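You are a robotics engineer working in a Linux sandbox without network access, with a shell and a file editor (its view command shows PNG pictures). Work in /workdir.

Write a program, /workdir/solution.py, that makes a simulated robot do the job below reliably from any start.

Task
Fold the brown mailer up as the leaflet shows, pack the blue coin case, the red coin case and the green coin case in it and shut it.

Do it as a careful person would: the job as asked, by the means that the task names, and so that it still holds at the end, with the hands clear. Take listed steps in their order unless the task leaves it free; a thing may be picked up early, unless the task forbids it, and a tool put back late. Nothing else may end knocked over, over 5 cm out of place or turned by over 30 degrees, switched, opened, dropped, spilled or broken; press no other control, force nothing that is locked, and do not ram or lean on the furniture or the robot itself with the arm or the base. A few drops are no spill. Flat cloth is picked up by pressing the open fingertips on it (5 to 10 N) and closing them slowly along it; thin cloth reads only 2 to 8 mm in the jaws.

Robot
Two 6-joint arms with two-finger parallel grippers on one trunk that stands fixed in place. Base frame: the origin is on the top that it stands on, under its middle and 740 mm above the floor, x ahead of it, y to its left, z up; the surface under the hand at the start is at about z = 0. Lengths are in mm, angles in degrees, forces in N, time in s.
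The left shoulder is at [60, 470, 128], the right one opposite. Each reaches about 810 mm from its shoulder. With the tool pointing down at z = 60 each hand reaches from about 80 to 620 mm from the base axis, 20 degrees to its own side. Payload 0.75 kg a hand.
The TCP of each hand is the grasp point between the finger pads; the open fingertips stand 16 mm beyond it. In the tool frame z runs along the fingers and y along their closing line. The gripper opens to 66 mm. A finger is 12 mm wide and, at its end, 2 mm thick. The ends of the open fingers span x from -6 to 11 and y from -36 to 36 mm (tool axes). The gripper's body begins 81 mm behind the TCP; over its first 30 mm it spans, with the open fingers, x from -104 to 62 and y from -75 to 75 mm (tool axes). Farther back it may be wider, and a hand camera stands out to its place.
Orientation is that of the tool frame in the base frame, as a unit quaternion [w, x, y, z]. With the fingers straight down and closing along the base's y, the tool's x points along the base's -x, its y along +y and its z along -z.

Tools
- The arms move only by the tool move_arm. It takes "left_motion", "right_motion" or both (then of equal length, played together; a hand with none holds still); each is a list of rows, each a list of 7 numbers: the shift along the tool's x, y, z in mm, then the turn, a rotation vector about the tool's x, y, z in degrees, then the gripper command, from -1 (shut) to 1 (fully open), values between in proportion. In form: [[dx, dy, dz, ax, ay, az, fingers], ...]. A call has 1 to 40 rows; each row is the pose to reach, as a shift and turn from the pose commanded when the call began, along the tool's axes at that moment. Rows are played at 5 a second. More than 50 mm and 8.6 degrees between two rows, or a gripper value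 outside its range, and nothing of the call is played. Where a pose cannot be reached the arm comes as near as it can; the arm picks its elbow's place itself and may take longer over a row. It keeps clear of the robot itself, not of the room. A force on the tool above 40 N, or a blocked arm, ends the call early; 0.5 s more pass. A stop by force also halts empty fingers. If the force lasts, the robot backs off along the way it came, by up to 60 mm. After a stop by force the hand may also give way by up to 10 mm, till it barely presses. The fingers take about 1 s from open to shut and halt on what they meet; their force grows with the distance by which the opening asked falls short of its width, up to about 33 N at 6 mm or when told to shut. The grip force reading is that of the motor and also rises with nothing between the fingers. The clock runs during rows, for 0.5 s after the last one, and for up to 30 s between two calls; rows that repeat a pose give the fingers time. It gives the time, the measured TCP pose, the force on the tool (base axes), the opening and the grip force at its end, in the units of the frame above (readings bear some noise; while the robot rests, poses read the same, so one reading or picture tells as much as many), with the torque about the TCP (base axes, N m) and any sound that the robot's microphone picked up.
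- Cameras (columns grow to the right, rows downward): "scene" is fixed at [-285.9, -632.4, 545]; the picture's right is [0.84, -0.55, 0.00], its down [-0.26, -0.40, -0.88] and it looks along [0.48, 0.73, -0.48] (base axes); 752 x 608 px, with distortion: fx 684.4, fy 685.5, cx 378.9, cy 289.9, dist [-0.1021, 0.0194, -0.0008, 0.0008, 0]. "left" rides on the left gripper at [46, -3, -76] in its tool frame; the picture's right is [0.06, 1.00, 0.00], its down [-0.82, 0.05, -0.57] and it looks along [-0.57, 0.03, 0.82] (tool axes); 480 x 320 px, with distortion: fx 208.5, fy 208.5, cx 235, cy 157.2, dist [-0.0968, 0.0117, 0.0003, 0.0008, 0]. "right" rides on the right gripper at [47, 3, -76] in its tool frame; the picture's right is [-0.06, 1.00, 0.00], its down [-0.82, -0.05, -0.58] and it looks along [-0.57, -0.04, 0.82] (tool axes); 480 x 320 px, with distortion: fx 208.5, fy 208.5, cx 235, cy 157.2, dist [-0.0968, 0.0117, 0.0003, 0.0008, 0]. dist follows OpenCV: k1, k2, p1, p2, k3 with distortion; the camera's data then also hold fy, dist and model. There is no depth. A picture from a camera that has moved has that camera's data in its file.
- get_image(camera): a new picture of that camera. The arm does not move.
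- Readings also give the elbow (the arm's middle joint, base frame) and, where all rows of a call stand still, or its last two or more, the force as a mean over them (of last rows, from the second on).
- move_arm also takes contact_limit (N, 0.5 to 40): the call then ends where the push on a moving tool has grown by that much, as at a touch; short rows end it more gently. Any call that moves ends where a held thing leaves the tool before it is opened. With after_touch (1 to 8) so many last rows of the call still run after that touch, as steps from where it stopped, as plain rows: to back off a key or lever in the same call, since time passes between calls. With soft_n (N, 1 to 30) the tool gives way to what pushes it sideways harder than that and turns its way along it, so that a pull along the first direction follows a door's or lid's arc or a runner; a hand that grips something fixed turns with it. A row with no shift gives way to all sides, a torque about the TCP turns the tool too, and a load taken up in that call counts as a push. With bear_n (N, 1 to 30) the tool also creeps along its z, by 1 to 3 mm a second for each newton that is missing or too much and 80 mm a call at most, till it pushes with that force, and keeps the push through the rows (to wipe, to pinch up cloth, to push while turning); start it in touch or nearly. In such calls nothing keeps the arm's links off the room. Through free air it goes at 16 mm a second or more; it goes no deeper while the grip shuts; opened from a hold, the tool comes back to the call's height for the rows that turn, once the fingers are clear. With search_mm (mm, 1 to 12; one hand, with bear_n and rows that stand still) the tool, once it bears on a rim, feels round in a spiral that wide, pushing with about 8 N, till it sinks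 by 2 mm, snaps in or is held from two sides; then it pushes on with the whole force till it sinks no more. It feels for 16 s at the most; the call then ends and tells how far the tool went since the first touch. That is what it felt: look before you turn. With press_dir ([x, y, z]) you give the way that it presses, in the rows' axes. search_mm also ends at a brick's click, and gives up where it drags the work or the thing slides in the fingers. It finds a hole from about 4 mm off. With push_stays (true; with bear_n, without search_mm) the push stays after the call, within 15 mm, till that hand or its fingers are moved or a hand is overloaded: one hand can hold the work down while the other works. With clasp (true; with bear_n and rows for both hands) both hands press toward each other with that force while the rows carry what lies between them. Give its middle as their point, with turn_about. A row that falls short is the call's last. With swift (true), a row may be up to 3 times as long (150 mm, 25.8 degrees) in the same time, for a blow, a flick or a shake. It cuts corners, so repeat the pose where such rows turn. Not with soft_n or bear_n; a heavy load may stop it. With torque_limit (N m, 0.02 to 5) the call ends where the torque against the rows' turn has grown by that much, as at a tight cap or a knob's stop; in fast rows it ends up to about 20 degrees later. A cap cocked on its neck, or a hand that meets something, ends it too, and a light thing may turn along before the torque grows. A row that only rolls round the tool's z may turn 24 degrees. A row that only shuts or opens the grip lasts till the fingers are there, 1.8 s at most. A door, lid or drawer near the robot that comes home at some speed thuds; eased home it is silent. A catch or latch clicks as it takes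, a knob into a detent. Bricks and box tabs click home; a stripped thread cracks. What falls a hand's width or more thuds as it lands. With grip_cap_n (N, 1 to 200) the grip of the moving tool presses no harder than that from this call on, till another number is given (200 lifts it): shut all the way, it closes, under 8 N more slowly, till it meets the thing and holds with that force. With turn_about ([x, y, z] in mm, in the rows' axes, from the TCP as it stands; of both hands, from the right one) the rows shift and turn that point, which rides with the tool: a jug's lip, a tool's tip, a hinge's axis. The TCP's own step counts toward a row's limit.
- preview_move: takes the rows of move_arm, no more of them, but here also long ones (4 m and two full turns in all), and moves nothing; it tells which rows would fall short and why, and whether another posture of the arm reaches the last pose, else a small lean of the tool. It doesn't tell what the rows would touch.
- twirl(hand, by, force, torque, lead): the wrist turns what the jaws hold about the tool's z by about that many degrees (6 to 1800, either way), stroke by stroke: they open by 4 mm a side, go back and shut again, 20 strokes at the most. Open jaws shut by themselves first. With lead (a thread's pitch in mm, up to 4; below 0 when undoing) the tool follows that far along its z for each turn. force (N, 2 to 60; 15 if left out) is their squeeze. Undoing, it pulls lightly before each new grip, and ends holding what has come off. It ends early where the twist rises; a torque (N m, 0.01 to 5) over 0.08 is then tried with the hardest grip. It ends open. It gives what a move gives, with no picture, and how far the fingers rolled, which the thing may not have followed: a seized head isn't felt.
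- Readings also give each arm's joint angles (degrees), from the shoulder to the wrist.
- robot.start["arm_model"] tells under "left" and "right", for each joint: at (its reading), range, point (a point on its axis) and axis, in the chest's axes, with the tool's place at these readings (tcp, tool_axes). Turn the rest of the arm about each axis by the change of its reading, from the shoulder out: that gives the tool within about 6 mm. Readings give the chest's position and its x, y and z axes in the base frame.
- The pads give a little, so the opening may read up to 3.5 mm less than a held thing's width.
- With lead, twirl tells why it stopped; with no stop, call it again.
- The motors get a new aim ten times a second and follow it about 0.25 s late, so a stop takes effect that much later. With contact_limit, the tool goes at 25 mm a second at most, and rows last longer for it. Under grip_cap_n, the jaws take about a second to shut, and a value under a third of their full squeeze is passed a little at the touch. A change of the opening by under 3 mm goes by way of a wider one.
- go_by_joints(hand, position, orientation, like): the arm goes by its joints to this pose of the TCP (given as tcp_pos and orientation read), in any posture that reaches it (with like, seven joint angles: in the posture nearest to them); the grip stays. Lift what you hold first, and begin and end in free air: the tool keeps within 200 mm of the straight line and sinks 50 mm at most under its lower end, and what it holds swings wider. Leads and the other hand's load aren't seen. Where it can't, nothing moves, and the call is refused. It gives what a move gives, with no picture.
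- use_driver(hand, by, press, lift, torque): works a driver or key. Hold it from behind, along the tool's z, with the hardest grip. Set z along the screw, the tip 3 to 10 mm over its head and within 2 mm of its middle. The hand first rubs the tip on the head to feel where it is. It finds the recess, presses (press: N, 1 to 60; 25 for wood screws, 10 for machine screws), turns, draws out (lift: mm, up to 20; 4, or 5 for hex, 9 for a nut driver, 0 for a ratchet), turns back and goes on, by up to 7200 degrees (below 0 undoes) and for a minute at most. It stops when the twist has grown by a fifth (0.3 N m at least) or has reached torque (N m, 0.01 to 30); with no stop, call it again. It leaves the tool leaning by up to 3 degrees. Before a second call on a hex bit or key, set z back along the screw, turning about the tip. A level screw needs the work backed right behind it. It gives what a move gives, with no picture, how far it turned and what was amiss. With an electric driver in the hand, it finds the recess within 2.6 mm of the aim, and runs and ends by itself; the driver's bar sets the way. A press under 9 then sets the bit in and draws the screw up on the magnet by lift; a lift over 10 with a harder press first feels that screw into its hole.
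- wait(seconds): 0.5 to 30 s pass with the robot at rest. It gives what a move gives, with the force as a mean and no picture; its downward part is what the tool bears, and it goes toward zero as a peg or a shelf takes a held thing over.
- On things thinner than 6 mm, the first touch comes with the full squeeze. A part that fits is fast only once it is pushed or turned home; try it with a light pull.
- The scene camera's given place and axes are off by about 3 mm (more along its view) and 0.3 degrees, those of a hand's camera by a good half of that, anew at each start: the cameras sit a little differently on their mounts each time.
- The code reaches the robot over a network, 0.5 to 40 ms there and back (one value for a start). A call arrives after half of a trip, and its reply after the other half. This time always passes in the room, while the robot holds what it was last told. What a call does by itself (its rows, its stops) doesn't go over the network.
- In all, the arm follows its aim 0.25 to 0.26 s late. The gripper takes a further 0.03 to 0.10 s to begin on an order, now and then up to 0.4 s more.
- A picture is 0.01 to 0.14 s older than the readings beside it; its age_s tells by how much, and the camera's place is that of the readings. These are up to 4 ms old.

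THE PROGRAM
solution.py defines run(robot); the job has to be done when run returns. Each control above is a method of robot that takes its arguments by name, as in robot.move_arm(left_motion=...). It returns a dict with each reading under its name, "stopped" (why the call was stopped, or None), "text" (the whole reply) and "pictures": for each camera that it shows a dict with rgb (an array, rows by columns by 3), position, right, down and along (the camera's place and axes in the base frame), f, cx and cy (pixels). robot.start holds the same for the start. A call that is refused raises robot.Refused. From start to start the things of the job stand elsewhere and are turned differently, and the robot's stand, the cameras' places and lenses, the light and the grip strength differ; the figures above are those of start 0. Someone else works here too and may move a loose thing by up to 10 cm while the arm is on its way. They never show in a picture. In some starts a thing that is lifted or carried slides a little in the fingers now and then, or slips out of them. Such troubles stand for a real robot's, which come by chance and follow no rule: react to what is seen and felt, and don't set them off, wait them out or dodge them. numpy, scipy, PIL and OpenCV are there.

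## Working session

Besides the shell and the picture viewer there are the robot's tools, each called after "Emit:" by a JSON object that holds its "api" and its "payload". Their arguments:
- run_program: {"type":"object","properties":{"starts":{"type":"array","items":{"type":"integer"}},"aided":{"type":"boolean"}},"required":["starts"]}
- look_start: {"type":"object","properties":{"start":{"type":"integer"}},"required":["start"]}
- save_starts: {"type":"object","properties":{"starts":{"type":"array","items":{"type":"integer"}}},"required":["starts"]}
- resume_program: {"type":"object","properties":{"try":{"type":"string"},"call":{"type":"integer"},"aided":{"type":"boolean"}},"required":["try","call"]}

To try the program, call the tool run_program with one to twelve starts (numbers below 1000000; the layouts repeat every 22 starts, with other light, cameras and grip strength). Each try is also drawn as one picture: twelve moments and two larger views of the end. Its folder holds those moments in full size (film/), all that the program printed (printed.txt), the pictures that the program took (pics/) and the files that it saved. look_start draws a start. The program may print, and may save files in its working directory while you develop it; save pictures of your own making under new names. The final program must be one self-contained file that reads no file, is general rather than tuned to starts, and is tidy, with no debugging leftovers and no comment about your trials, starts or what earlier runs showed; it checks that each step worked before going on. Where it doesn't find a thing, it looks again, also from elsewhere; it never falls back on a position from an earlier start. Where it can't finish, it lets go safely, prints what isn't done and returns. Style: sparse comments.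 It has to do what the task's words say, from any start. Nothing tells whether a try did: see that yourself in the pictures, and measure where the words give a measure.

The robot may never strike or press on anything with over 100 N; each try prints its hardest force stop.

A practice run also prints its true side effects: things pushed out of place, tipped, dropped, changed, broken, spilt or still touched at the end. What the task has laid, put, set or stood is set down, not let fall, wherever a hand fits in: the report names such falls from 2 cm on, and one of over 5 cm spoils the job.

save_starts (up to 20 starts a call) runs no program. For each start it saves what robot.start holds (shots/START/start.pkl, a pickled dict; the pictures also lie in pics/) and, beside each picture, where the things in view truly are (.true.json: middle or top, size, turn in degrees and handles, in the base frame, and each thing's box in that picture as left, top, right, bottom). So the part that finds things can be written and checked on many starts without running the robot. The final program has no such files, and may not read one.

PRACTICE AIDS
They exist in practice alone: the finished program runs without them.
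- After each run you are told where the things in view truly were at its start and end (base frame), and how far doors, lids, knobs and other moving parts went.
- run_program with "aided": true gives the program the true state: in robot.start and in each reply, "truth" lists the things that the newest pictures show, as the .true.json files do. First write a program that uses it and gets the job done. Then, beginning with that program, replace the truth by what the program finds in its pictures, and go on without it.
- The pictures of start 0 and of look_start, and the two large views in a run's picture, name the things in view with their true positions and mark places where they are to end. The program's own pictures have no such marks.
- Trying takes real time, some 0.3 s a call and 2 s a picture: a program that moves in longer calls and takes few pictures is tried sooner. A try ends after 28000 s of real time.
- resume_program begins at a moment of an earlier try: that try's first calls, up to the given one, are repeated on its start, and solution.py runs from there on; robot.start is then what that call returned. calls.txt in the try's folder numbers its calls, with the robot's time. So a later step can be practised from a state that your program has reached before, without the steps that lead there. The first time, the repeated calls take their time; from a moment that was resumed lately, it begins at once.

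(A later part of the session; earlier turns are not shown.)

```bash
cd /workdir && cat src/arm.py src/eye.py
```

```text
FRICTION = np.array([.18, .45, .52, .16, .19, .2])
COMPLY = np.array([.25, .14, .16, .23, .23, .5])
SAG = np.array([[0, 0, 0, 0], [-.98, -.87, -.15, -.26], [0, -.3, -.14, .4], [0, 0, -.92, -.16], [0, 0, -.39, -.19], [0, 0, 0, .85]])
TIP = np.array([2.5, 0, 16])

class Stuck(Exception):
    pass

def levers(hand, q):
    pts, axes, p, R = chain(hand, q)
    links = np.array([pts[2] - pts[1], pts[3] - pts[2], p - pts[3], R[:, 0] * 100])
    return axes @ np.cross(links, [0, 0, -1]).T / 300

def jaw(gap): return float(np.clip(gap / 33 - 1, -1, 1))

class Arm:
    """A pose is x, y, z of the point between the fingertips, the three angles of held(), the opening and the force
    that the tips are to exert. The soft joints are led ahead of their aim by their sag, their friction and that force."""

    def __init__(self, rig, hand):
        self.rig, self.hand = rig, hand
        self.offset, self.lean, self.bias = np.zeros((3, 6))
        self.aim = np.array([0, 0, 0, 100 * SIDE[hand], 0, 0, 66., 0, 0, 0])
        self.resync()

    def resync(self):
        self.cmd, self.q_aim = self.tcp, self.q
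        self.aim = np.r_[self.pose, self.aim[6], 0, 0, 0]

    @property
    def tcp(self):
        r = self.rig.last
        return np.array(r[self.hand + '_tcp_pos']), q2R(r[self.hand + '_orientation'])

    @property
    def q(self): return read_joints(self.rig.last, self.hand)

    @property
    def pose(self): return self.pose_at(self.q)

    def pose_at(self, q):
        p, R = fk(self.hand, q + self.offset)
        w = -R[:, 2]
        lean = w[:2] / max(np.hypot(*w[:2]), 1e-9) * np.degrees(np.arccos(np.clip(w[2], -1, 1)))
        x = vec2R([-lean[1], lean[0], 0]).T @ R[:, 0]
        cam = (np.degrees(np.arctan2(x[1], x[0])) - self.aim[3] + 180) % 360 - 180 + self.aim[3]
        return np.r_[p + R @ TIP, cam, lean]

    def calibrate(self, offset):
        self.offset = offset
        self.aim[:6] = self.pose_at(self.q_aim)

    @property
    def gap(self): return self.rig.last[self.hand + '_finger_gap']

    @property
    def force(self): return np.array(self.rig.last[self.hand + '_ft_force'])

    @property
    def miss(self): return self.pose[:3] - self.aim[:3]

    def solve(self, x, like):
        R = held(*x[3:6])
        q = ik(self.hand, x[:3] - R @ TIP, R, like)
        if q is None or (q - self.offset < LIMITS[:, 0] + 1).any() or (q - self.offset > LIMITS[:, 1] - 1).any():
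            raise Stuck(f'the {self.hand} arm cannot reach {np.round(x[:6])}')
        return q - self.offset

    def led(self, q, load=(0, 0, 0)):
        push = COMPLY * (load @ jacobian(self.hand, q)[:3]) / 1000
        lever = levers(self.hand, q)
        friction = FRICTION + [0, .56 * abs(lever[1] @ [1, .7, .3, 0]), 0, 0, 0, 0]
        return fk(self.hand, q + (SAG * lever).sum(1) + friction * self.lean + self.bias + push)

    def swing(self, x):
        """Goes by the joints, which also ties later rows to a known commanded pose."""
        q = self.solve(x, self.q_aim)
        self.lean, self.bias = np.clip((q - self.q_aim) / .15, -1, 1), np.zeros(6)
        p, R = self.led(q)
        self.rig.last = self.rig.robot.go_by_joints(hand=self.hand, position=p.tolist(), orientation=R2q(R), like=np.insert(q, 2, 0).tolist())
        self.cmd, self.q_aim, self.aim = (p, R), q, np.r_[x[:6], self.aim[6], 0, 0, 0]

    def route(self, poses, step=12., turn=6., ease=False):
        """Rows of even pace from the present aim through these poses."""
        way = np.array([self.aim, *poses], float)
        d = np.diff(way, axis=0)
        spin = [np.linalg.norm(rvec(held(*a[3:6]).T @ held(*(a[3:6] + e[3:6] / 8)))) * 8 for a, e in zip(way, d)]
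        cost = np.max([np.linalg.norm(d[:, :3], axis=1) / step, np.array(spin) / turn, np.abs(d[:, 6]) / 16], 0)
        s = np.r_[0, np.cumsum(cost + 1e-6)]
        pace = np.ones(max(1, int(np.ceil(s[-1] - 1e-3))))
        if ease: pace = np.r_[.4, pace, .35]
        return list(np.array([np.interp(np.cumsum(pace) / pace.sum() * s[-1], s, c) for c in way.T]).T)

    def commands(self, rows, steady=False):
        qs = [self.q_aim]
        for x in rows:
            qs.append(self.solve(x, qs[-1]))
        out = []
        for q, x in zip(qs[1:], rows):
            if not steady: self.lean = np.clip(self.lean + (q - self.q_aim) / .15, -1, 1)
            self.bias = self.bias * np.exp(-np.abs(q - self.q_aim).max() / 25)
            self.q_aim, self.aim = q, np.array(x, float)
            out.append((*self.led(q, x[7:]), jaw(x[6])))
        return out

    def follow(self, poses, step=12., turn=6., **kw):
        return self.rig.play({self: self.route(poses, step, turn)}, **kw)

    def travel(self, *poses): return self.rig.travel({self: poses})

    def moved(self, dx=0., dy=0., dz=0., gap=None):
        x = self.aim.copy()
        x[:3] += dx, dy, dz
        if gap is not None: x[6] = gap
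        return x

    def settle(self, within=1., tries=3):
        for _ in range(tries):
            if np.linalg.norm(self.miss) < within: break
            err = self.q_aim - self.q
            for j in np.flatnonzero(np.abs(err) > .05):
                if np.sign(err[j]) * self.lean[j] > .6:
                    self.bias[j] += err[j] * .9
                else:
                    self.lean[j] = np.sign(err[j]) * .65
            self.rig.play({self: [self.aim]})

    def press(self, z, force):
        """Comes down on a surface at about this height and goes on pressing on it."""
        while self.force[2] < 7 or self.pose[2] > z + 6:
            if self.aim[2] < z - 22: raise Stuck(f'the {self.hand} hand found nothing to press on')
            self.follow([self.moved(dz=-1.5)])
        self.rig.robot.say('      touch', self.hand, round(self.pose[2] - z, 1), round(self.aim[2] - z, 1), self.force)  # dev
        self.bear(self.pose[2], force)

    def bear(self, z, force):
        x = np.r_[self.aim[:2], z, self.aim[3:9], -force]
        self.q_aim = self.solve(x, self.q_aim)
        self.follow([x])

    def unload(self, dz=8.):
        x = self.moved()
        x[2], x[7:] = max(x[2], self.pose[2]) + dz, 0
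        return x

class Rig:
    def __init__(self, robot):
        self.robot, self.last = robot, robot.start
        self.left, self.right = Arm(self, 'left'), Arm(self, 'right')

    def travel(self, ways):
        return self.play({arm: arm.route(poses, 42, 13, True) for arm, poses in ways.items()}, swift=True)

    def play(self, rows, steady=False, **kw):
        longest = (140, 25) if kw.get('swift') else (48, 8.4)
        cmds = {arm: self.even(arm.cmd, arm.commands(r, steady), *longest) for arm, r in rows.items()}
        n = max(map(len, cmds.values()))
        heard = ''
        for i in range(0, n, 40):
            args = {}
            for arm, c in cmds.items():
                part = (c + [c[-1]] * (n - len(c)))[i:i + 40]
                p0, R0 = arm.cmd
                args[arm.hand + '_motion'] = [[*map(float, R0.T @ (p - p0)), *map(float, rvec(R0.T @ R)), g] for p, R, g in part]
                arm.cmd = part[-1][:2]
            self.last = self.robot.move_arm(**args, **kw)
            heard += self.last['text']
            if self.last['stopped'] or 'out of reach' in self.last['text']:
                for arm in cmds: arm.resync()
                raise Stuck(str(self.last['stopped'] or 'out of reach'))
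        return heard

    @staticmethod
    def even(a, cmds, step, turn):
        out = []
        for b in cmds:
            d, w = b[0] - a[0], rvec(a[1].T @ b[1])
            n = max(1, int(np.ceil(max(np.linalg.norm(d) / step, np.linalg.norm(w) / turn))))
            out += [(a[0] + d * k / n, a[1] @ vec2R(w * k / n), b[2]) for k in range(1, n + 1)]
            a = b
        return out

NAMES = list(PANELS)
BOX, PLACE, LEVEL, SCENE = np.arange(6), np.array([0, 1, 5]), np.array([2, 3, 4]), np.arange(6, 12)
ZERO, PLAY, MOUNT = ({hand: np.arange(6) + 12 + 18 * i + 6 * k for i, hand in enumerate(HANDS)} for k in range(3))
ANGLE = {name: 48 + i for i, name in enumerate(NAMES[1:])}
SIZE = 48 + len(ANGLE)

def lineage(name): return [] if name == 'base' else [name] + lineage(PANELS[name][0])

def edge_points():
    """Points along the blank's cuts and creases: panel, place, direction, outward normal, and whether it is a crease."""
    creases = [(n, np.array(at), np.array(way)) for n, (_, at, way, _) in PANELS.items() if n != 'base']
    def inside(name, p): return cv2.pointPolygonTest(np.array(PANELS[name][3], np.float32), (float(p[0]), float(p[1])), False) > 0
    rows = []
    for i, (name, (parent, *_, outline)) in enumerate(PANELS.items()):
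        for loop in [outline] + SLOTS * (name == 'base'):
            loop = np.array(loop, float)
            for a, b in zip(loop, np.roll(loop, -1, 0)):
                length = np.linalg.norm(b - a)
                if length < 7: continue
                t = (b - a) / length
                out = np.array([t[1], -t[0]])
                hole = len(loop) == 4 and np.ptp(loop[:, 1]) < 5
                out = -out if (cv2.pointPolygonTest(np.float32(loop), tuple(map(float, (a + b) / 2 + out)), False) > 0) != hole else out
                for s in np.arange(2.5, length - 2, 2.5):
                    p = a + t * s
                    across = [n for n in NAMES if inside(n, p + .4 * out) and not hole]
                    if across in ([], [parent]): rows.append((i, *p, *t, *out, bool(across)))
    rows = np.array(rows, float)
    flat = lambda xy, z=0.: np.c_[xy, np.full(len(xy), z)]
    return rows[:, 0].astype(int), flat(rows[:, 1:3], CARD / 2), flat(rows[:, 3:5]), flat(rows[:, 5:7]), rows[:, 7] > 0

EDGES = edge_points()
MOVES = np.array([[n in lineage(name) for n in ANGLE] for name in NAMES])
SHEET = np.full((880, 880), -1, np.int16)
for i, name in enumerate(NAMES):
    cv2.fillPoly(SHEET, [np.int32(np.round((np.array(PANELS[name][3]) + [140, 220]) * 2))], i)

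def visible_edges(angles, eye):
    """The edges that an eye at this place in the box's frame can see: panel, place, direction, and whether it is a mere line."""
    panel, point, along, out, crease = EDGES
    F = fold(angles)
    A, t = (np.array([F[n][k] for n in NAMES]) for k in (0, 1))
    turn = lambda v: np.einsum('nij,nj->ni', A[panel], v)
    point, along, out, up = turn(point) + t[panel], turn(along), turn(out), A[panel][:, :, 2]
    parent = np.array([NAMES.index(PANELS[n][0] or n) for n in NAMES])[panel]
    up2 = np.where(crease[:, None], A[parent][:, :, 2], up)
    facing = lambda v: (v * (eye - point)).sum(1) / np.linalg.norm(eye - point, axis=1)
    middle = (up + up2) / np.linalg.norm(up + up2, axis=1, keepdims=True)
    half = (middle * up).sum(1)
    parts = []
    for s in (1, -1):
        a, b = facing(s * up) > 0, facing(np.where(crease[:, None], s * up2, out)) > 0
        show = np.where(crease & ((s > 0) | (half > .97)), a & b, a | b)
        spot = point + s * middle * CARD / 2 / (np.maximum(half, .5) if s > 0 else np.ones_like(half))[:, None]
        parts.append([v[show] for v in (panel, parent * crease + panel * ~crease, spot, along, crease & (half > .97))])
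    panel, other, point, along, line = map(np.concatenate, zip(*parts))
    clear = point[:, 2] > -12
    for i in range(len(NAMES)):
        e, q = (eye - t[i]) @ A[i], (point - t[i]) @ A[i]
        for z in (.2, CARD - .2):
            with np.errstate(all='ignore'):
                k = (z - q[:, 2]) / (e[2] - q[:, 2])
            k = np.where((k > 0) & (k < 1), k, 0)
            cell = np.clip(np.round((q[:, :2] + k[:, None] * (e - q)[:, :2] + [140, 220]) * 2), 0, 879).astype(int)
            clear &= ~((k > 0) & (SHEET[cell[:, 1], cell[:, 0]] == i) & (panel != i) & (other != i))
    return panel[clear], point[clear], along[clear], line[clear]

class Shot:
    """A picture, with the readings that belong to it and the mask of what the robot hides."""
    def __init__(self, name, picture, reading):
        self.name, self.cam = name, Cam(picture)
        rgb = cv2.GaussianBlur(self.cam.rgb.astype(np.float32), (0, 0), .8)
        r, g, b = np.moveaxis(np.log(rgb + 12), 2, 0)
        self.tone = np.dstack([(r + g + b) / 3, 1.6 * (r - b), 2.5 * (g - (r + b) / 2)])
        dark = (rgb.max(2) < 48) | ((r - b < .2) & (np.abs(r - g) < .12) & (rgb.max(2) < 130))
        block, fingers = np.ones((7, 7) if name in HANDS else (5, 5)), np.zeros(dark.shape, np.uint8)
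        if name in HANDS:
            p, R = np.array(reading[name + '_tcp_pos']), q2R(reading[name + '_orientation'])
            self.q = read_joints(reading, name)
            self.mount = R.T @ (self.cam.p - p), R.T @ self.cam.C
            for s in (1, -1):
                uv = self.cam.project((FINGER + [0, reading[name + '_finger_gap'] / 2, 0]) * [1, s, 1], *self.mount)
                cv2.fillPoly(fingers, [np.int32(np.r_[uv, [[240 + 900 * s, uv[-1, 1] + 20], [240 + 900 * s, 900], [2 * uv[0, 0] - uv[1, 0], 900]]])], 1)
        self.unhidden, self.free = (cv2.erode(1 - hidden, block, borderValue=0).astype(np.float32)
                                    for hidden in (fingers, fingers | cv2.morphologyEx(dark.astype(np.uint8), cv2.MORPH_OPEN, block)))

    def peaks(self, uv, along, line, width, reach):
        """For each point, where up to five likely edges cross its normal, and how clear they are."""
        normal = along[:, ::-1] * [1, -1]
        off = np.arange(-reach - 8, reach + 8.1, .5 if reach < 12 else 1)
        step = off[1] - off[0]
        grid = uv[:, None, None] + normal[:, None, None] * off[:, None, None] + along[:, None, None] * np.arange(-6, 7, 2)[:, None]
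        gx, gy = np.moveaxis(grid.reshape(len(uv), -1, 2).astype(np.float32), 2, 0)
        strip = cv2.remap(self.tone, gx, gy, cv2.INTER_LINEAR, borderMode=cv2.BORDER_REPLICATE).reshape(*grid.shape[:3], 3).mean(2)
        free = cv2.remap(self.free, gx, gy, cv2.INTER_NEAREST).reshape(grid.shape[:3]).min(2)
        step_edge = np.linalg.norm(gaussian_filter1d(strip, .8 / step, 1, order=1), axis=2) / step
        valley = [gaussian_filter1d(strip[..., 0], s / step, 1, order=2) * (s / step) ** 2 for s in (1.6, 3.2)]
        strength = np.where(line[:, None], np.where((width > 1.5)[:, None], valley[1], valley[0]) / .007, step_edge / .016)
        a, b, c = strength[:, :-2], strength[:, 1:-1], strength[:, 2:]
        worth = np.where((b > a) & (b >= c) & (b > 0) & (np.abs(off[1:-1]) <= reach), b * b / (b * b + 1) + .15 * np.tanh(b / 6), 0) * free[:, 1:-1]
        top = np.argsort(-worth, 1)[:, :5]
        pick = lambda v: np.take_along_axis(v, top, 1)
        return off[1:-1][top] + step * pick((a - c) / np.minimum(2 * (a - 2 * b + c), -1e-6)), pick(worth)

    def edginess(self, level):
        """For twelve directions, how clear an edge runs through each pixel."""
        slopes = [cv2.Sobel(self.tone, -1, *d) / 8 for d in ((1, 0), (0, 1))]
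        for c, s in cs(np.arange(0, 180, 15)).T:
            stroke = cv2.line(np.zeros((13, 13), np.float32), *[(int(round(6 + k * c)), int(round(6 + k * s))) for k in (-6, 6)], 1)
            power = (cv2.filter2D(slopes[1] * c - slopes[0] * s, -1, stroke / stroke.sum()) ** 2).sum(2)
            yield power / (power + level ** 2)

def scan(cam, maps, point, along, middle, yaw, steps, turns):
    """Scores an outline on a picture's edge maps at a grid of places. Gives score, x, y and yaw, the best first."""
    maps = np.pad(maps, ((0, 0), (1, 1), (1, 1)))
    shifts = np.array([(middle[0] + a, middle[1] + b, 0) for a in steps for b in steps])
    found = []
    for turn in yaw + turns:
        X = shifts[:, None] + point @ rz(turn).T
        uv = cam.project(X)
        d = cam.project(X + along @ rz(turn).T) - uv
        cell = np.clip(np.round(uv + 1), 0, [cam.w + 1, cam.h + 1]).astype(int)
        score = maps[np.round(np.arctan2(d[..., 1], d[..., 0]) * 12 / np.pi).astype(int) % 12, cell[..., 1], cell[..., 0]].mean(1)
        found += [(score[i], *shifts[i, :2], turn) for i in np.argsort(-score)[:12]]
    return np.array(sorted(found, reverse=True))

def twists(axes, points):
    return np.c_[np.cross(points, axes), axes] * np.pi / 180

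def free_twists(axes, point):
    return np.r_[np.c_[axes, np.zeros((3, 3))], twists(axes, point)]

class Tracker:
    """A Kalman filter over the box's pose, its creases' angles, and the errors of the arms and cameras."""
    def __init__(self):
        self.x, self.P = np.zeros(SIZE), np.zeros((SIZE, SIZE))
        self.rng = np.random.default_rng(0)
        self.doubt(SCENE, [3, 3, 4, .3, .3, .3])
        for hand in HANDS:
            self.doubt(ZERO[hand], ZERO_SPREAD)
            self.doubt(PLAY[hand], PLAY_SPREAD)
            self.doubt(MOUNT[hand], [1.2, 1.2, 1.8, .2, .2, .2])

    def doubt(self, index, spread): self.P[index, index] += np.square(spread)

    def expect(self, index, value, spread):
        self.x[index], self.P[index], self.P[:, index] = value, 0, 0
        self.doubt(index, spread)

    def spread(self, index): return np.sqrt(self.P[index, index])

    @staticmethod
    def box(x): return x[:3], vec2R([x[3], x[4], 0]) @ rz(x[5])

    @staticmethod
    def angles(x): return {name: x[i] for name, i in ANGLE.items()}

    def camera(self, shot, x):
        """The camera's pose, and how each part of the state moves it."""
        moves = np.zeros((SIZE, 6))
        if shot.name in HANDS:
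            hand, index = shot.name, MOUNT[shot.name]
            points, axes, p, R = chain(hand, shot.q + x[ZERO[hand]] + x[PLAY[hand]])
            moves[ZERO[hand]] = moves[PLAY[hand]] = twists(axes, points)
            p, C = p + R @ shot.mount[0], R @ shot.mount[1]
        else:
            index, p, C = SCENE, shot.cam.p, shot.cam.C
        moves[index] = free_twists(C.T, p)
        return p + C @ x[index[:3]], C @ vec2R(x[index[3:]]), moves

    def edges(self, shot, x):
        """Evenly spread points of the box's outline in a picture, and how the state shifts them across it."""
        p, C, moves = self.camera(shot, x)
        origin, B = self.box(x)
        panel, point, along, line = visible_edges(self.angles(x), (p - origin) @ B)
        point, along = point @ B.T + origin, along @ B.T
        uv = shot.cam.project(point, p, C)
        along = shot.cam.project(point + along, p, C) - uv
        size = np.linalg.norm(along, axis=1)
        cell = np.clip(uv, 0, [shot.cam.w - 1, shot.cam.h - 1]).astype(int)
        good = (shot.free[cell[:, 1], cell[:, 0]] > 0) & (size > .12) & (size < 9)
        good &= np.diff(np.floor(np.cumsum(2.5 * size * good) / 10), prepend=0) > 0
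        panel, point, uv, line, along = panel[good], point[good], uv[good], line[good], (along / (size[:, None] + 1e-9))[good]
        normal = along[:, ::-1] * [1, -1]
        pull = np.stack([((shot.cam.project(point + e, p, C) - uv) * normal).sum(1) for e in np.eye(3) * .1], 1) * 10
        moves = -moves
        moves[BOX] = free_twists(np.eye(3), origin)
        F = fold(self.angles(x))
        for name, i in ANGLE.items():
            parent, at, way, _ = PANELS[name]
            A, t = F[parent]
            moves[i] = twists((B @ A @ [way[1], -way[0], 0])[None], B @ (A @ [*at, CARD / 2] + t) + origin)
        J = np.c_[pull, np.cross(point, pull)] @ moves.T
        J[:, 48:] *= MOVES[panel]
        return uv, along, line, np.linalg.norm(pull, axis=1), J

    def match(self, J, at, worth, noise, mean, root, tries):
        """The change of state that best lays the outline on the edges found, with each point's weight."""
        U, S, V = np.linalg.svd(J @ root, full_matrices=False)
        keep = max(3, (S > .7).sum())
        A, basis, base = U[:, :keep] * S[:keep], root @ V[:keep].T, J @ mean
        wide = np.linalg.norm(A, axis=1)
        def shares(z, sigma):
            return worth * np.exp(-.5 * ((at - (base + z @ A.T)[..., None]) / sigma[:, None]) ** 2) * (noise / sigma)[:, None] ** .5
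        def score(z, sigma): return TRUST * np.log1p(shares(z, sigma).sum(2) / CLUTTER).sum(1) - .5 * (z * z).sum(1)
        if tries:
            z = self.rng.normal(size=(tries, keep)) * np.where(np.arange(keep) < 7, 1.15, .3) * self.rng.uniform(.3, 1, (tries, 1)) ** .5
            z = z[np.argsort(-score(z, np.hypot(noise, .22 * wide)))[:40]]
            ladder = np.hypot(noise, np.geomspace(.3, .02, 12)[:, None] * wide)
        else:
            z = (V[:keep] @ np.linalg.lstsq(root, -mean, rcond=1e-6)[0])[None]
            ladder = noise * np.geomspace(1.8, 1, 6)[:, None]
        for sigma in ladder:
            share = shares(z, sigma)
            share /= share.sum(2, keepdims=True) + CLUTTER
            weight = TRUST * share.sum(2) / sigma ** 2
            H = np.swapaxes(weight[..., None] * A, 1, 2) @ A + np.eye(keep)
            z = np.linalg.solve(H, ((TRUST * (share * (at - base[:, None])).sum(2) / sigma ** 2) @ A)[..., None])[..., 0]
        scores = score(z, noise)
        best = np.argmax(scores)
        return mean + basis @ z[best], share[best].sum(1), scores[best]

    def placed(self, shot):
        """The picture's camera, put where it most likely stood."""
        cam = copy.copy(shot.cam)
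        cam.p, cam.C, _ = self.camera(shot, self.x)
        return cam

    def search(self, shot, reach, turn):
        """The likeliest places of the box within this reach and turn of the supposed one."""
        cam, (origin, B) = self.placed(shot), self.box(self.x)
        _, point, along, _ = visible_edges(self.angles(self.x), (cam.p - origin) @ B)
        point, along = (v[::max(1, len(v) // 130)] for v in (point, along))
        middle, maps = point.mean(0) * [1, 1, 0], []
        for edge in shot.edginess(.016):
            near = cv2.dilate(edge * shot.free, cv2.getStructuringElement(cv2.MORPH_ELLIPSE, (7, 7))) * shot.free
            maps.append((near - cv2.blur(near, (45, 45)) / (cv2.blur(shot.free, (45, 45)) + 1e-3)) * shot.free)
        places = []
        for _, *place in scan(cam, maps, point - middle, along, origin + B @ middle, self.x[5], np.arange(-reach, reach + 1, 6.), np.arange(-turn, turn + 1, 3.)):
            if len(places) < 5 and all((np.abs(np.subtract(place, other)) > [13, 13, 7]).any() for other in places): places.append(place)
        return [np.r_[place[:2] - (rz(place[2]) @ middle)[:2], place[2]] for place in places]

    def fit(self, shots, start=None):
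        """Fits the state to pictures. Gives a score, the state, its covariance, and how well each outline point matched."""
        x = self.x.copy() if start is None else start.copy()
        w, V = np.linalg.eigh(self.P)
        root = V[:, w > 1e-7] * np.sqrt(w[w > 1e-7])
        for tries in (1200, 500, 0, 0) if start is None else (0, 0):
            parts = []
            for shot in shots:
                uv, along, line, width, J = self.edges(shot, x)
                if len(uv) < 3: continue
                reach = np.clip(np.percentile(2.6 * np.linalg.norm(J @ root, axis=1) + np.abs(J @ (self.x - x)), 85), 6, 40) if tries else 6
                parts.append((J, *shot.peaks(uv, along, line, width, int(reach)), np.hypot(.75, .45 * width)))
            if not parts: return -99, self.x, self.P, np.zeros(1)
            J, at, worth, noise = map(np.concatenate, zip(*parts))
            change, share, score = self.match(J, at, worth, noise, self.x - x, root, tries)
            x += change
        A = J @ root * np.sqrt(TRUST * share)[:, None] / noise[:, None]
        return score - .2 * len(share), x, root @ np.linalg.solve(A.T @ A + np.eye(A.shape[1]), root.T), share

    def best(self, shots, guesses):
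        """The best of the fits that begin with each guess: a list of parts of the state, with their values and spreads."""
        x, P, fits = self.x, self.P, []
        for guess in guesses:
            self.x, self.P = x.copy(), P.copy()
            for part in guess: self.expect(*part)
            fits.append(self.fit(shots))
        self.x, self.P = x, P
        self.fits = fits  # dev
        return max(fits, key=lambda fit: fit[0])

    def accept(self, fit):
        _, x, P, share = fit
        good = len(share) >= 25 and share.mean() > .45
        self.quality = len(share), share.mean()  # dev
        if good: self.x, self.P = x, P
        return good

    def locate(self, shots, reach, turn):
        """Looks for the box all over this reach and turn."""
        places = [place for shot in shots for place in self.search(shot, reach, turn)]
        start = self.best(shots, [[(PLACE, place, [8, 8, 4])] for place in places])[1]
        x, P = self.x.copy(), self.P.copy()
        self.expect(PLACE, start[PLACE], [60, 60, 30])
        if self.accept(self.fit(shots, start)): return True
        self.x, self.P = x, P
        return False
```

```bash
cd /workdir && sed -n 262,325p src/job.py; cat src/par.py src/box.py src/kin.py src/cam.py src/find.py src/dev.py mk.py
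```

```text
        def tilted(a): return np.r_[crease + rot(self.way(0, 1), a) @ (hand[:3] - crease), hand[3], hand[4:6] + self.way(.6 * a, 0)[:2], hand[6:]]
        L.follow([tilted(a) for a in span(0, 30, 4)], step=12)
        self.note('top', R)  # dev
        L.follow([tilted(a) for a in span(30, 8, 4)], step=14)
        self.let_go(R)
        R.travel(self.at(40, -165, 60, *hold))
        L.follow([tilted(a) for a in span(8, 0, 4)], step=14)
        L.follow([opened(L.aim, 25)])
        L.travel(raised(L.aim, 55))

    def back_wall(self):
        L, R = self.left, self.right
        hold = (-180, 8, -36)
        def pose(a, z, lean, gap): return self.at(55.5 + a, np.interp(a, [-150, 100], [0, -35]), z, 90, lean, np.interp(a, [-100, 200], [18, -6]), gap)
        _, arc = self.edge_poses(pose)
        def behind(a, r=None):
            reach, lean, gap = knots(a, [(30, 200, 38, 50), (70, 200, 30, 34), (90, 200, 25, 26), (150, 203, -10, 26)])
            return arc(r or reach, a, lean, gap)
        L.travel(self.at(110, 20, 135, 90, 0, 0, 30), arc(230, 20, 25, 50))
        self.push_down(R, self.at(-5, -150, CARD, *hold), self.at(10, -160, 55, *hold))
        self.expect(3, {'front': 83, 'back': 7})
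        self.look(L, R, moved=3)
        if self.angles['back'] + .7 * self.angles['lid'] < 4: raise Stuck('the lid did not rise off the table')
        L.follow([behind(12, 230), behind(4, 228), behind(4, 203), behind(12)], step=9)
        self.note('under', L)  # dev
        L.follow([behind(a) for a in span(12, 45, 5)], step=14)
        L.follow([behind(a) for a in span(45, 153, 5)], step=18)
        self.rest(6)
        self.note('lid held', R)  # dev
        L.follow([behind(a) for a in span(153, 82, 5)], step=25)
        L.travel(L.moved(dz=40))
        self.expect(3, {'lid': 9, 'tuck': 1.5, ('back ear', 1): -2, ('back ear', -1): -2})
        self.need('back', 60, 80, L, R)

    def press_back(self):
        """Overbends the back crease from behind the lid, so that the wall stands upright."""
        L, R = self.left, self.right
        def behind(angle, off=1, force=0.):
            c, s = cs(angle)
            x = self.at(*self.on('lid', [145, -15, -off], {'back': angle}), 90, max(136 - angle, -8), 0, 0)
            return loaded(x, force * self.way(-s, 0, c))
        L.travel(self.at(130, -15, 235, 90, 25, 0, 0), behind(self.angles['back'], 45))
        self.look(L, R)
        now = self.angles['back']
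        L.follow([behind(now)] + [behind(a, force=2.5) for a in span(now + 10, 153, 6)], step=12)
        self.rest(6)
        self.note('back held', R)  # dev
        L.follow([behind(a) for a in span(153, 80, 6)], step=14)
        L.travel(behind(80, 45), self.at(130, -15, 235, 90, 25, 0, 0))
        self.expect(3, {'front': 80, ('back ear', 1): -10, ('back ear', -1): -10})
        self.need('back', 78, 87, L, R)
        self.let_go(R)
        R.travel(self.at(10, -190, 60, -180, 8, -36))

    def ear(self, arm, name, side, cams):
        back = name == 'back ear'
        leans = np.c_[(0, 90, 162), cams, [(-8, 53), (-25, 35), (-36, 9)] if back else [(-9, 38), (-16, 37), (6, 31)]]
        def pose(angle, r=38, off=5):
            tip = self.on((name, 1), [78 if back else -84, 89.8 + r, -off], {(name, 1): angle})
            return self.at(*tip, *knots(angle, leans), 0, side)
        def push():
            start = min(self.angles[name, side], -8)
            arm.travel(*[] if back else [self.at(-20, 165, 85, .7 * cams[0], -15, 30, 0, side)], pose(start, 85, 13))
            self.look(arm)

HANDS = ('left', 'right')
ZERO_SPREAD = np.array([.8, .5, .7, 1.6, 1.3, 2.8])
PLAY_SPREAD = np.array([.1, .07, .13, .12, .2, .15])
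TRUST, CLUTTER = .3, .25
FINGER = np.array([[-18, -1, -38], [-5, -1, 16], [10, -1, 16], [10, 2, 16], [18, 24, -36]])

def both(half): return half + [(u, -v) for u, v in half[::-1]]

def blank():
    """Each panel's parent, a point on its crease, the way out from it, and its outline, all on the flat blank.
    u runs toward the lid and v to the left of that."""
    notch = [(-112.3, 10), (-105, 7), (-102, 0.01)]
    panels = {
        'base': (None, None, None, both([(-55.5, 93.4), (55.5, 93.4)])),
        'front': ('base', (-55.5, 0), (-1, 0), both([(-55.5, 89.8), (-112.3, 89.8)] + notch)),
        'back': ('base', (55.5, 0), (1, 0), both([(55.5, 89.8), (113.4, 89.8)])),
        'lid': ('back', (113.4, 0), (1, 0), both([(113.4, 82), (221.1, 82)])),
        'tuck': ('lid', (221.1, 0), (1, 0), both([(221.1, 76.5), (255, 76.5), (266.5, 71.5), (272, 60)]))}
    for s in (1, -1):
        def add(name, parent, v, outline):
            panels[name, s] = (parent, (0, s * v), (0, s), [(a, s * b) for a, b in outline])
        ear = [(58.5, 89.8), (58.5, 137.7), (62, 141.2), (94, 141.2), (109, 116), (111, 89.8)]
        add('back ear', 'back', 89.8, ear)
        add('front ear', 'front', 89.8, [(-a, b) for a, b in ear])
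        add('outer', 'base', 93.4, [(-56.8, 93.4), (-56.8, 151.2), (56.8, 151.2), (56.8, 93.4)])
        add('top', ('outer', s), 151.2, [(-52.5, 151.2), (-52.5, 158.2), (52.5, 158.2), (52.5, 151.2)])
        add('inner', ('top', s), 158.2, [(-52.5, 158.2), (-50.5, 214), (-39, 214), (-38, 216.6), (-20, 216.6), (-19, 214),
                                         (19, 214), (20, 216.6), (38, 216.6), (39, 214), (50.5, 214), (52.5, 158.2)])
        add('wing', 'lid', 82, [(117, 82), (117.5, 90), (120, 96), (129.5, 108), (146, 120), (162.5, 132.3), (197.6, 132.3), (216, 82)])
    return panels

PANELS = blank()
CARD = 3.
SLOTS = [[(a * u, b * v) for u, v in ((17, 84.5), (41, 84.5), (41, 88.5), (17, 88.5))] for a in (1, -1) for b in (1, -1)]

def fold(angles):
    """For each panel, the turn and shift that take it from the flat blank to its place at these angles."""
    out = {}
    for name, (parent, at, way, _) in PANELS.items():
        if parent is None:
            out[name] = np.eye(3), np.zeros(3)
            continue
        A, t = out[parent]
        h = np.array([*at, CARD / 2])
        R = rot([way[1], -way[0], 0], angles.get(name, 0))
        out[name] = A @ R, t + A @ (h - R @ h)
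    return out

def held(cam, lu=0, lv=0):
    """A hand that points down with its camera toward this bearing, then leans its wrist toward +u and +v."""
    return vec2R([-lv, lu, 0]) @ rz(cam) @ np.diag([1., -1, -1])
import numpy as np
from scipy.spatial.transform import Rotation as Rot
from scipy.ndimage import gaussian_filter1d

def rot(axis, deg):
    axis = np.asarray(axis, float)
    return Rot.from_rotvec(axis / np.linalg.norm(axis) * np.radians(deg)).as_matrix()
def rx(d):
    c, s = np.cos(np.radians(d)), np.sin(np.radians(d))
    return np.array([[1, 0, 0], [0, c, -s], [0, s, c]])
def ry(d):
    c, s = np.cos(np.radians(d)), np.sin(np.radians(d))
    return np.array([[c, 0, s], [0, 1, 0], [-s, 0, c]])
def rz(d):
    c, s = np.cos(np.radians(d)), np.sin(np.radians(d))
    return np.array([[c, -s, 0], [s, c, 0], [0, 0, 1]])
def q2R(q): return Rot.from_quat([q[1], q[2], q[3], q[0]]).as_matrix()
def R2q(R):
    q = Rot.from_matrix(R).as_quat()
    return [float(q[3]), float(q[0]), float(q[1]), float(q[2])]
def rvec(R): return Rot.from_matrix(R).as_rotvec(degrees=True)
def vec2R(v): return Rot.from_rotvec(v, degrees=True).as_matrix()
def cs(deg): return np.array([np.cos(np.radians(deg)), np.sin(np.radians(deg))])

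SHOULDER = {'left': np.array([60., 470., 128.]), 'right': np.array([60., -470., 128.])}
SIDE = {'left': 1, 'right': -1}
UPPER, FORE, HAND, CRANK = 305.94, 300.0, 199.7, 11.31
LIMITS = np.array([[-175, 175], [-104, 70], [2, 178], [-175, 175], [-105, 126], [-175, 175]], float)

def chain(hand, q):
    """Points on the six joint axes, the axes, and the tool's pose."""
    s = SIDE[hand]
    A = rz(-s * q[0])
    p0 = SHOULDER[hand]
    elbow = p0 + A @ ry(q[1] + CRANK)[:, 2] * UPPER
    B = A @ ry(q[1] + q[2])
    wrist = elbow + B[:, 2] * FORE
    C = B @ rz(-s * q[3])
    D = C @ ry(q[4])
    R = D @ rz(-s * q[5])
    p = wrist + D[:, 2] * HAND
    axes = np.array([[0, 0, -s], A[:, 1], A[:, 1], -s * B[:, 2], C[:, 1], -s * D[:, 2]])
    return np.array([p0, p0, elbow, wrist, wrist, wrist]), axes, p, R

def fk(hand, q): return chain(hand, q)[2:]

def jacobian(hand, q):
    pts, axes, p, _ = chain(hand, q)
    return np.vstack([np.cross(axes, p - pts).T, axes.T])

def ik(hand, p, R, like=None):
    s = SIDE[hand]
    w = np.asarray(p) - R[:, 2] * HAND - SHOULDER[hand]
    az = np.degrees(np.arctan2(w[1], w[0]))
    d = np.linalg.norm(w)
    if d > UPPER + FORE - 1: return None
    polar = np.degrees(np.arctan2(np.hypot(w[0], w[1]), w[2]))
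    a = np.degrees(np.arccos(np.clip((UPPER ** 2 + d * d - FORE ** 2) / (2 * UPPER * d), -1, 1)))
    b = np.degrees(np.arccos(np.clip((FORE ** 2 + d * d - UPPER ** 2) / (2 * FORE * d), -1, 1)))
    q1 = polar - a - CRANK
    q2 = polar + b - q1
    M = (rz(az) @ ry(q1 + q2)).T @ R
    pitch = np.degrees(np.arccos(np.clip(M[2, 2], -1, 1)))
    r1 = np.degrees(np.arctan2(M[1, 2], M[0, 2]))
    r2 = np.degrees(np.arctan2(M[2, 1], -M[2, 0]))
    wrap = lambda x: (x + 180) % 360 - 180
    qs = [np.array([-s * az, q1, q2, -s * r1, pitch, -s * r2]),
          np.array([-s * az, q1, q2, wrap(-s * r1 + 180), -pitch, wrap(-s * r2 + 180)])]
    return qs[0] if like is None else min(qs, key=lambda q: np.abs(q - like).sum())

def joints(reading, hand): return np.array(reading[hand + '_joint angles'])[[0, 1, 3, 4, 5, 6]]

def read_joints(reading, hand):
    q = joints(reading, hand)
    fine = ik(hand, np.array(reading[hand + '_tcp_pos']), q2R(reading[hand + '_orientation']), q)
    return q if fine is None or np.abs(fine - q).max() > 1.5 else fine
import copy
import cv2

class Cam:
    """A picture with its lens; C holds the camera's right, down and along as columns."""
    def __init__(self, pic):
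        self.rgb = np.asarray(pic['rgb'])
        self.p = np.array(pic['position'], float)
        u, _, vt = np.linalg.svd(np.array([pic['right'], pic['down'], pic['along']], float).T)
        self.C = u @ vt
        self.f = np.array([pic['f'], pic.get('fy', pic['f'])], float)
        self.c = np.array([pic['cx'], pic['cy']], float)
        self.dist = np.array(pic.get('dist', [0] * 5), float)
        self.h, self.w = self.rgb.shape[:2]

    def project(self, X, p=None, C=None):
        Y = (np.asarray(X, float) - (self.p if p is None else p)) @ (self.C if C is None else C)
        z = np.maximum(Y[..., 2], 1e-3)
        x, y = np.clip(Y[..., 0] / z, -2.2, 2.2), np.clip(Y[..., 1] / z, -2.2, 2.2)
        k1, k2, p1, p2, k3 = self.dist
        r = x * x + y * y
        g = 1 + r * (k1 + r * (k2 + r * k3))
        uv = np.stack([x * g + 2 * p1 * x * y + p2 * (r + 2 * x * x), y * g + p1 * (r + 2 * y * y) + 2 * p2 * x * y], -1)
        return np.where(((Y[..., 2] > 5) & (r < 4))[..., None], uv * self.f + self.c, -1e3)

    def rays(self, uv):
        K = np.array([[self.f[0], 0, self.c[0]], [0, self.f[1], self.c[1]], [0, 0, 1]])
        crit = (cv2.TERM_CRITERIA_COUNT, 20, 0)
        xy = cv2.undistortPointsIter(np.asarray(uv, float).reshape(-1, 1, 2), K, self.dist, None, None, crit)[:, 0]
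        return np.c_[xy, np.ones(len(xy))] @ self.C.T

    def on_plane(self, uv, z):
        d = self.rays(uv)
        return self.p + d * ((z - self.p[2]) / d[:, 2])[:, None]

CASES = {'blue': (84, 46), 'red': (60, 44), 'green': (44, 44)}
CASE_HEIGHT = 16

def coloured(rgb, colour):
    r, g, b = np.moveaxis(cv2.GaussianBlur(rgb.astype(np.float32), (0, 0), .7) + 6, 2, 0)
    if colour == 'blue': return (b > 1.03 * r) & (b > 1.05 * g)
    if colour == 'green': return (g > r) & (g > 1.13 * b)
    return (r > 1.45 * g) & (g - b < .27 * (r - g))

def sample(cam, image, points):
    uv = cam.project(points).astype(np.float32)
    return cv2.remap(image.astype(np.float32), uv[..., 0], uv[..., 1], cv2.INTER_LINEAR)

def plane(xs, ys, z): return np.stack([*np.meshgrid(xs, ys), np.full((len(ys), len(xs)), z)], 2)

def table_edge(tracker, shots):
    """Where the table begins, along x."""
    xs, slope = np.arange(-110, -20, .5), 0
    grid, (origin, B) = plane(xs, np.arange(60, 380, 2.), 0), tracker.box(tracker.x)
    cell = np.clip(np.round((((grid - origin) @ B)[..., :2] + [140, 220]) * 2), 0, 879).astype(int)
    for shot in shots:
        cam = tracker.placed(shot)
        bare = cv2.erode(np.uint8((SHEET[cell[..., 1], cell[..., 0]] < 0) & (sample(cam, shot.unhidden, grid) > .99)), np.ones((5, 21)))
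        slope += (np.gradient(sample(cam, shot.tone, grid), axis=1) * bare[..., None]).sum(0)
    return xs[np.argmax(gaussian_filter1d(np.linalg.norm(slope, axis=1), 3))]

class CaseView:
    """A picture that is searched for coin cases."""
    def __init__(self, shot, cam):
        self.cam, self.unhidden = cam, shot.unhidden
        self.masks = {colour: coloured(cam.rgb, colour) * shot.unhidden for colour in CASES}
        self.maps = np.array([np.where(shot.unhidden > 0, edge, .3) for edge in shot.edginess(.06)])

    def spots(self, colour, floor):
        """Places where a patch of this colour about as large as a case lies."""
        grid = plane(np.arange(-70, 370, 3.), np.arange(-430, 400, 3.), floor + 12)
        plan, r = sample(self.cam, self.masks[colour], grid), 3 * np.hypot(*np.mgrid[-24:25, -24:25])
        disc, ring = r < 48, (r > 58) & (r < 72)
        lump = cv2.filter2D(cv2.GaussianBlur(plan, (0, 0), 3), -1, disc / disc.sum() - 1.6 * ring / ring.sum())
        top = (lump == cv2.dilate(lump, np.ones((19, 19)))) & (lump > .03)
        return grid[top][np.argsort(-lump[top])[:3], :2]

    def scan(self, colour, floor, place, steps, turns):
        view, half, parts = (self.cam.p - [*place[:2], floor]) @ rz(place[2]), np.array(CASES[colour]) / 2, []
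        for out in cs(np.arange(0, 360, 90)).T:
            along = np.array([-out[1], out[0]])
            for z in [CASE_HEIGHT] + [0] * bool(view[:2] @ out > .15 * view[2]):
                parts += [[*(out + t * along) * half, floor + z, *along, 0] for t in np.linspace(-.8, .8, 9)]
        return scan(self.cam, self.maps, *np.split(np.array(parts), 2, 1), place, place[2], steps, turns)[0]

    def fit(self, colour, floor, spot, yaws, reach):
        """The best fit of a case's outline near a spot: how well its edges and its colour match, and its place."""
        best = max((self.scan(colour, floor, [*spot, yaw], np.arange(-reach, reach + 1, 2.), np.arange(-12, 15, 6.)) for yaw in yaws), key=lambda f: f[0])
        edges, *place = self.scan(colour, floor, best[1:], np.arange(-3, 3.1, .5), np.arange(-5, 5.1, 1))
        top = plane(*[np.linspace(-k, k, 20) / 2 for k in CASES[colour]], floor + 10) @ rz(place[2]).T + [*place[:2], 0]
        shares = {c: sample(self.cam, mask, top).mean() for c, mask in self.masks.items()}
        around = np.c_[cs(np.arange(0, 360, 10)).T * (np.array(CASES[colour]) * .7 + 14), np.full(36, floor + 10)] @ rz(place[2]).T + [*place[:2], 0]
        return edges, shares.pop(colour) - max(shares.values()) - 3 * sample(self.cam, self.masks[colour], around[None]).mean(), np.array(place)

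def find_case(views, colour, floor):
    """The place and bearing of a coin case, or None."""
    found = [(0, None)]
    for view in views:
        for spot in view.spots(colour, floor):
            edges, tint, place = view.fit(colour, floor, spot, range(0, 180, 30), 22)
            if edges > .7 and tint > .08: found.append((edges + .3 * min(tint, .5), place))
    return max(found, key=lambda f: f[0])[1]

import pickle, base64, traceback, inspect, time
np.set_printoptions(precision=1, suppress=True, linewidth=200)
def key_of(k):
    k = k.replace('brown mailer ', '')
    s = 1 if k.startswith('left ') else -1 if k.startswith('right ') else 0
    n = k.split(' ', 1)[1] if s else k
    n = {'outer wall': 'outer', 'inner wall': 'inner', 'wall top': 'top', 'lid wing': 'wing', 'back wall': 'back', 'front wall': 'front', 'tuck flap': 'tuck'}.get(n, n)
    return (n, s) if s else n
def nm(k): return k if isinstance(k, str) else 'RL'[k[1] > 0] + {'back ear': 'be', 'front ear': 'fe'}.get(k[0], k[0])
class Spy:
    def __init__(self, robot):
        self._r = robot; self.start = robot.start; self.Refused = robot.Refused
        self.log = [('start', {}, robot.start)]; self.n = 0; self.t = robot.start.get('t')
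        self.out = open('notes.txt', 'w'); self.marks = []; self.seen = {}; self.shown = {}
    def __getattr__(self, name):
        f = getattr(self._r, name)
        def g(**kw):
            r = f(**kw); self.n += 1; self.t = r.get('t') or self.t
            self.log.append((name, kw, r))
            for t in r.get('truth') or []: self.seen[t['name']] = t
            for l in r['text'].split('\n'):
                if not l.startswith(('left_', 'right_', 't:', 'chest', 'taken')) and 'joints allow' not in l and l.strip() and not l.startswith('truth'): self.say('   #', self.n, l[:200])
            return r
        return g
    def say(self, *a):
        print(*a, file=self.out, flush=True)
    def save(self):
        pickle.dump(self.log, open('log.pkl', 'wb')); pickle.dump(self.marks, open('marks.pkl', 'wb'))
def where():
    return '<'.join(f.function for f in inspect.stack()[2:] if isinstance(f.frame.f_locals.get('self'), Job) and f.function not in ('look', 'measure', 'log', 'note'))
def describe(self, tag, est):
    spy = self.robot; seen, spy.seen = spy.seen, {}
    m = seen.get('brown mailer'); B = rz(self.place[2]); line = f'[{spy.n}] {tag} {self.place.round(0)}'
    if m:
        line += f" d{self.place - [*m['centre'][:2], (m['yaw'] + 270) % 360 - 180]}" + (f" tilt {m['tilt']}" if m['tilt'] else '')
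    for k, t in sorted(seen.items()):
        if 'now' in t and k.startswith('brown mailer'):
            k = key_of(k); e = self.angles[k]; new = abs(t['now'] - spy.shown.get(k, 0)) > 1.5
            if new: spy.shown[k] = t['now']
            if est and abs(e - t['now']) > 2.5: line += f" {nm(k)}={t['now']:.0f}!{e:.0f}"
            elif new: line += f" {nm(k)}={t['now']:.0f}"
        if 'case' in k and m and np.hypot(*(np.array(t['centre'][:2]) - m['centre'][:2])) < 120:
            now = np.r_[B.T @ (np.array(t['centre']) - [*m['centre'][:2], 0]), (t['yaw'] - m['yaw']) % 180 - 90, t['tilt']].round()
            if np.abs(now - spy.shown.get(k, 999)).max() > 2: line += f" {k.split()[0]}{now}"; spy.shown[k] = now
    for a in (self.left, self.right):
        if not est and a.aim[2] < 170 or np.abs(a.miss).max() > 4: line += f" | {a.hand[0]} miss{B.T @ a.miss} F{(B.T @ a.force).round(0)} g{a.gap}"
    spy.marks.append((spy.n, tag, self.tracker.x.copy(), est))
    return line.replace('[ ', '[').replace('. ', ' ').replace('.]', ']').replace('  ', ' ').replace('  ', ' ')
def dev_log(self, found):
    T = self.tracker
    fits = getattr(T, 'fits', [])
    self.robot.say(describe(self, where(), True), f"q={T.quality[0]}/{T.quality[1]:.2f}", '' if found else 'LOST', *[f'{f[0]:.0f}' for f in fits if len(fits) > 1])
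def dev_note(self, tag, *arms):
    if not NOTES: return
    for a in arms: self.robot.get_image(camera=a.hand)
    self.robot.say(describe(self, '  ' + tag, False))
def dev_case(self, colour, place, *more):
    t = self.robot.seen.get(colour + ' coin case'); self.robot.seen = {}
    self.robot.say(f'[{self.robot.n}]   case', colour, place, t and (t['centre'], t['yaw']), *[round(m, 2) for m in more])
Job.log, Job.note, Job.log_case = dev_log, dev_note, dev_case
def snap(job):
    d = {k: v for k, v in job.__dict__.items() if k not in ('robot', 'rig', 'left', 'right', 'tracker')}
    d['arms'] = {a.hand: {k: v for k, v in a.__dict__.items() if k != 'rig'} for a in (job.left, job.right)}
    d['last'] = {k: v for k, v in job.rig.last.items() if k not in ('pictures', 'truth')}
    d['tracker'] = job.tracker.x, job.tracker.P
    return pickle.dumps(d)
def run(robot):
    spy = Spy(robot); job = Job(spy); steps = list(Job.STEPS)
    if SNAP:
        d = pickle.loads(base64.b64decode(SNAP[2])); spy.n = SNAP[1]; steps = steps[steps.index(SNAP[0]):]
        for h, a in d.pop('arms').items(): getattr(job, h).__dict__.update(a)
        job.rig.last = d.pop('last'); job.tracker.x, job.tracker.P = d.pop('tracker'); job.__dict__.update(d)
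    t0 = time.time()
    try:
        for s in steps:
            open(f'snap_{s}.pkl', 'wb').write(pickle.dumps((s, spy.n, base64.b64encode(snap(job)).decode())))
            spy.say('==', s, spy.n, spy.t, round(time.time() - t0))
            if s == UNTIL: break
            getattr(job, s)()
        else: open('snap_end.pkl', 'wb').write(pickle.dumps(('end', spy.n, base64.b64encode(snap(job)).decode()))); spy.say('== end', spy.n, spy.t)
    except Exception as e:
        spy.say('ERROR', repr(e), ' '.join(f'{f.name}:{f.lineno}' for f in traceback.extract_tb(e.__traceback__)[1:])); print('ERROR', e)
        try:
            for c in ('scene', 'left', 'right'): spy.get_image(camera=c)
            spy.say(describe(job, 'error', False))
        except Exception: pass
    spy.save()
    return job
#!/usr/bin/env python3
"""mk.py [snap=RUN/STEP[:AS]] [until=STEP] [out=FILE]"""
import sys,pickle,py_compile,time
a=dict(x.split('=') for x in sys.argv[1:])
parts=a.get('parts','kin,cam,box,par,eye,find,arm,job,dev').split(',')
src=''.join(open(f'/workdir/src/{p}.py').read() for p in parts)
S=None
if 'snap' in a:
    run,step=a['snap'].split('/'); step,_,name=step.partition(':')
    import glob; d=glob.glob(f'/workdir/runs/{run}*')[0]
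    S=pickle.load(open(f'{d}/snap_{step}.pkl','rb')); S=(name or S[0],S[1],S[2]); print('resume',d.split('/')[-1],'call',S[1])
src+=f'\nSNAP = {S!r}\nUNTIL = {a.get("until")!r}\nNOTES = {a.get("notes",1)}\n'
out=a.get('out','/workdir/solution.py'); open(out,'w').write(src); py_compile.compile(out,doraise=True); print(time.strftime('%T'))
```

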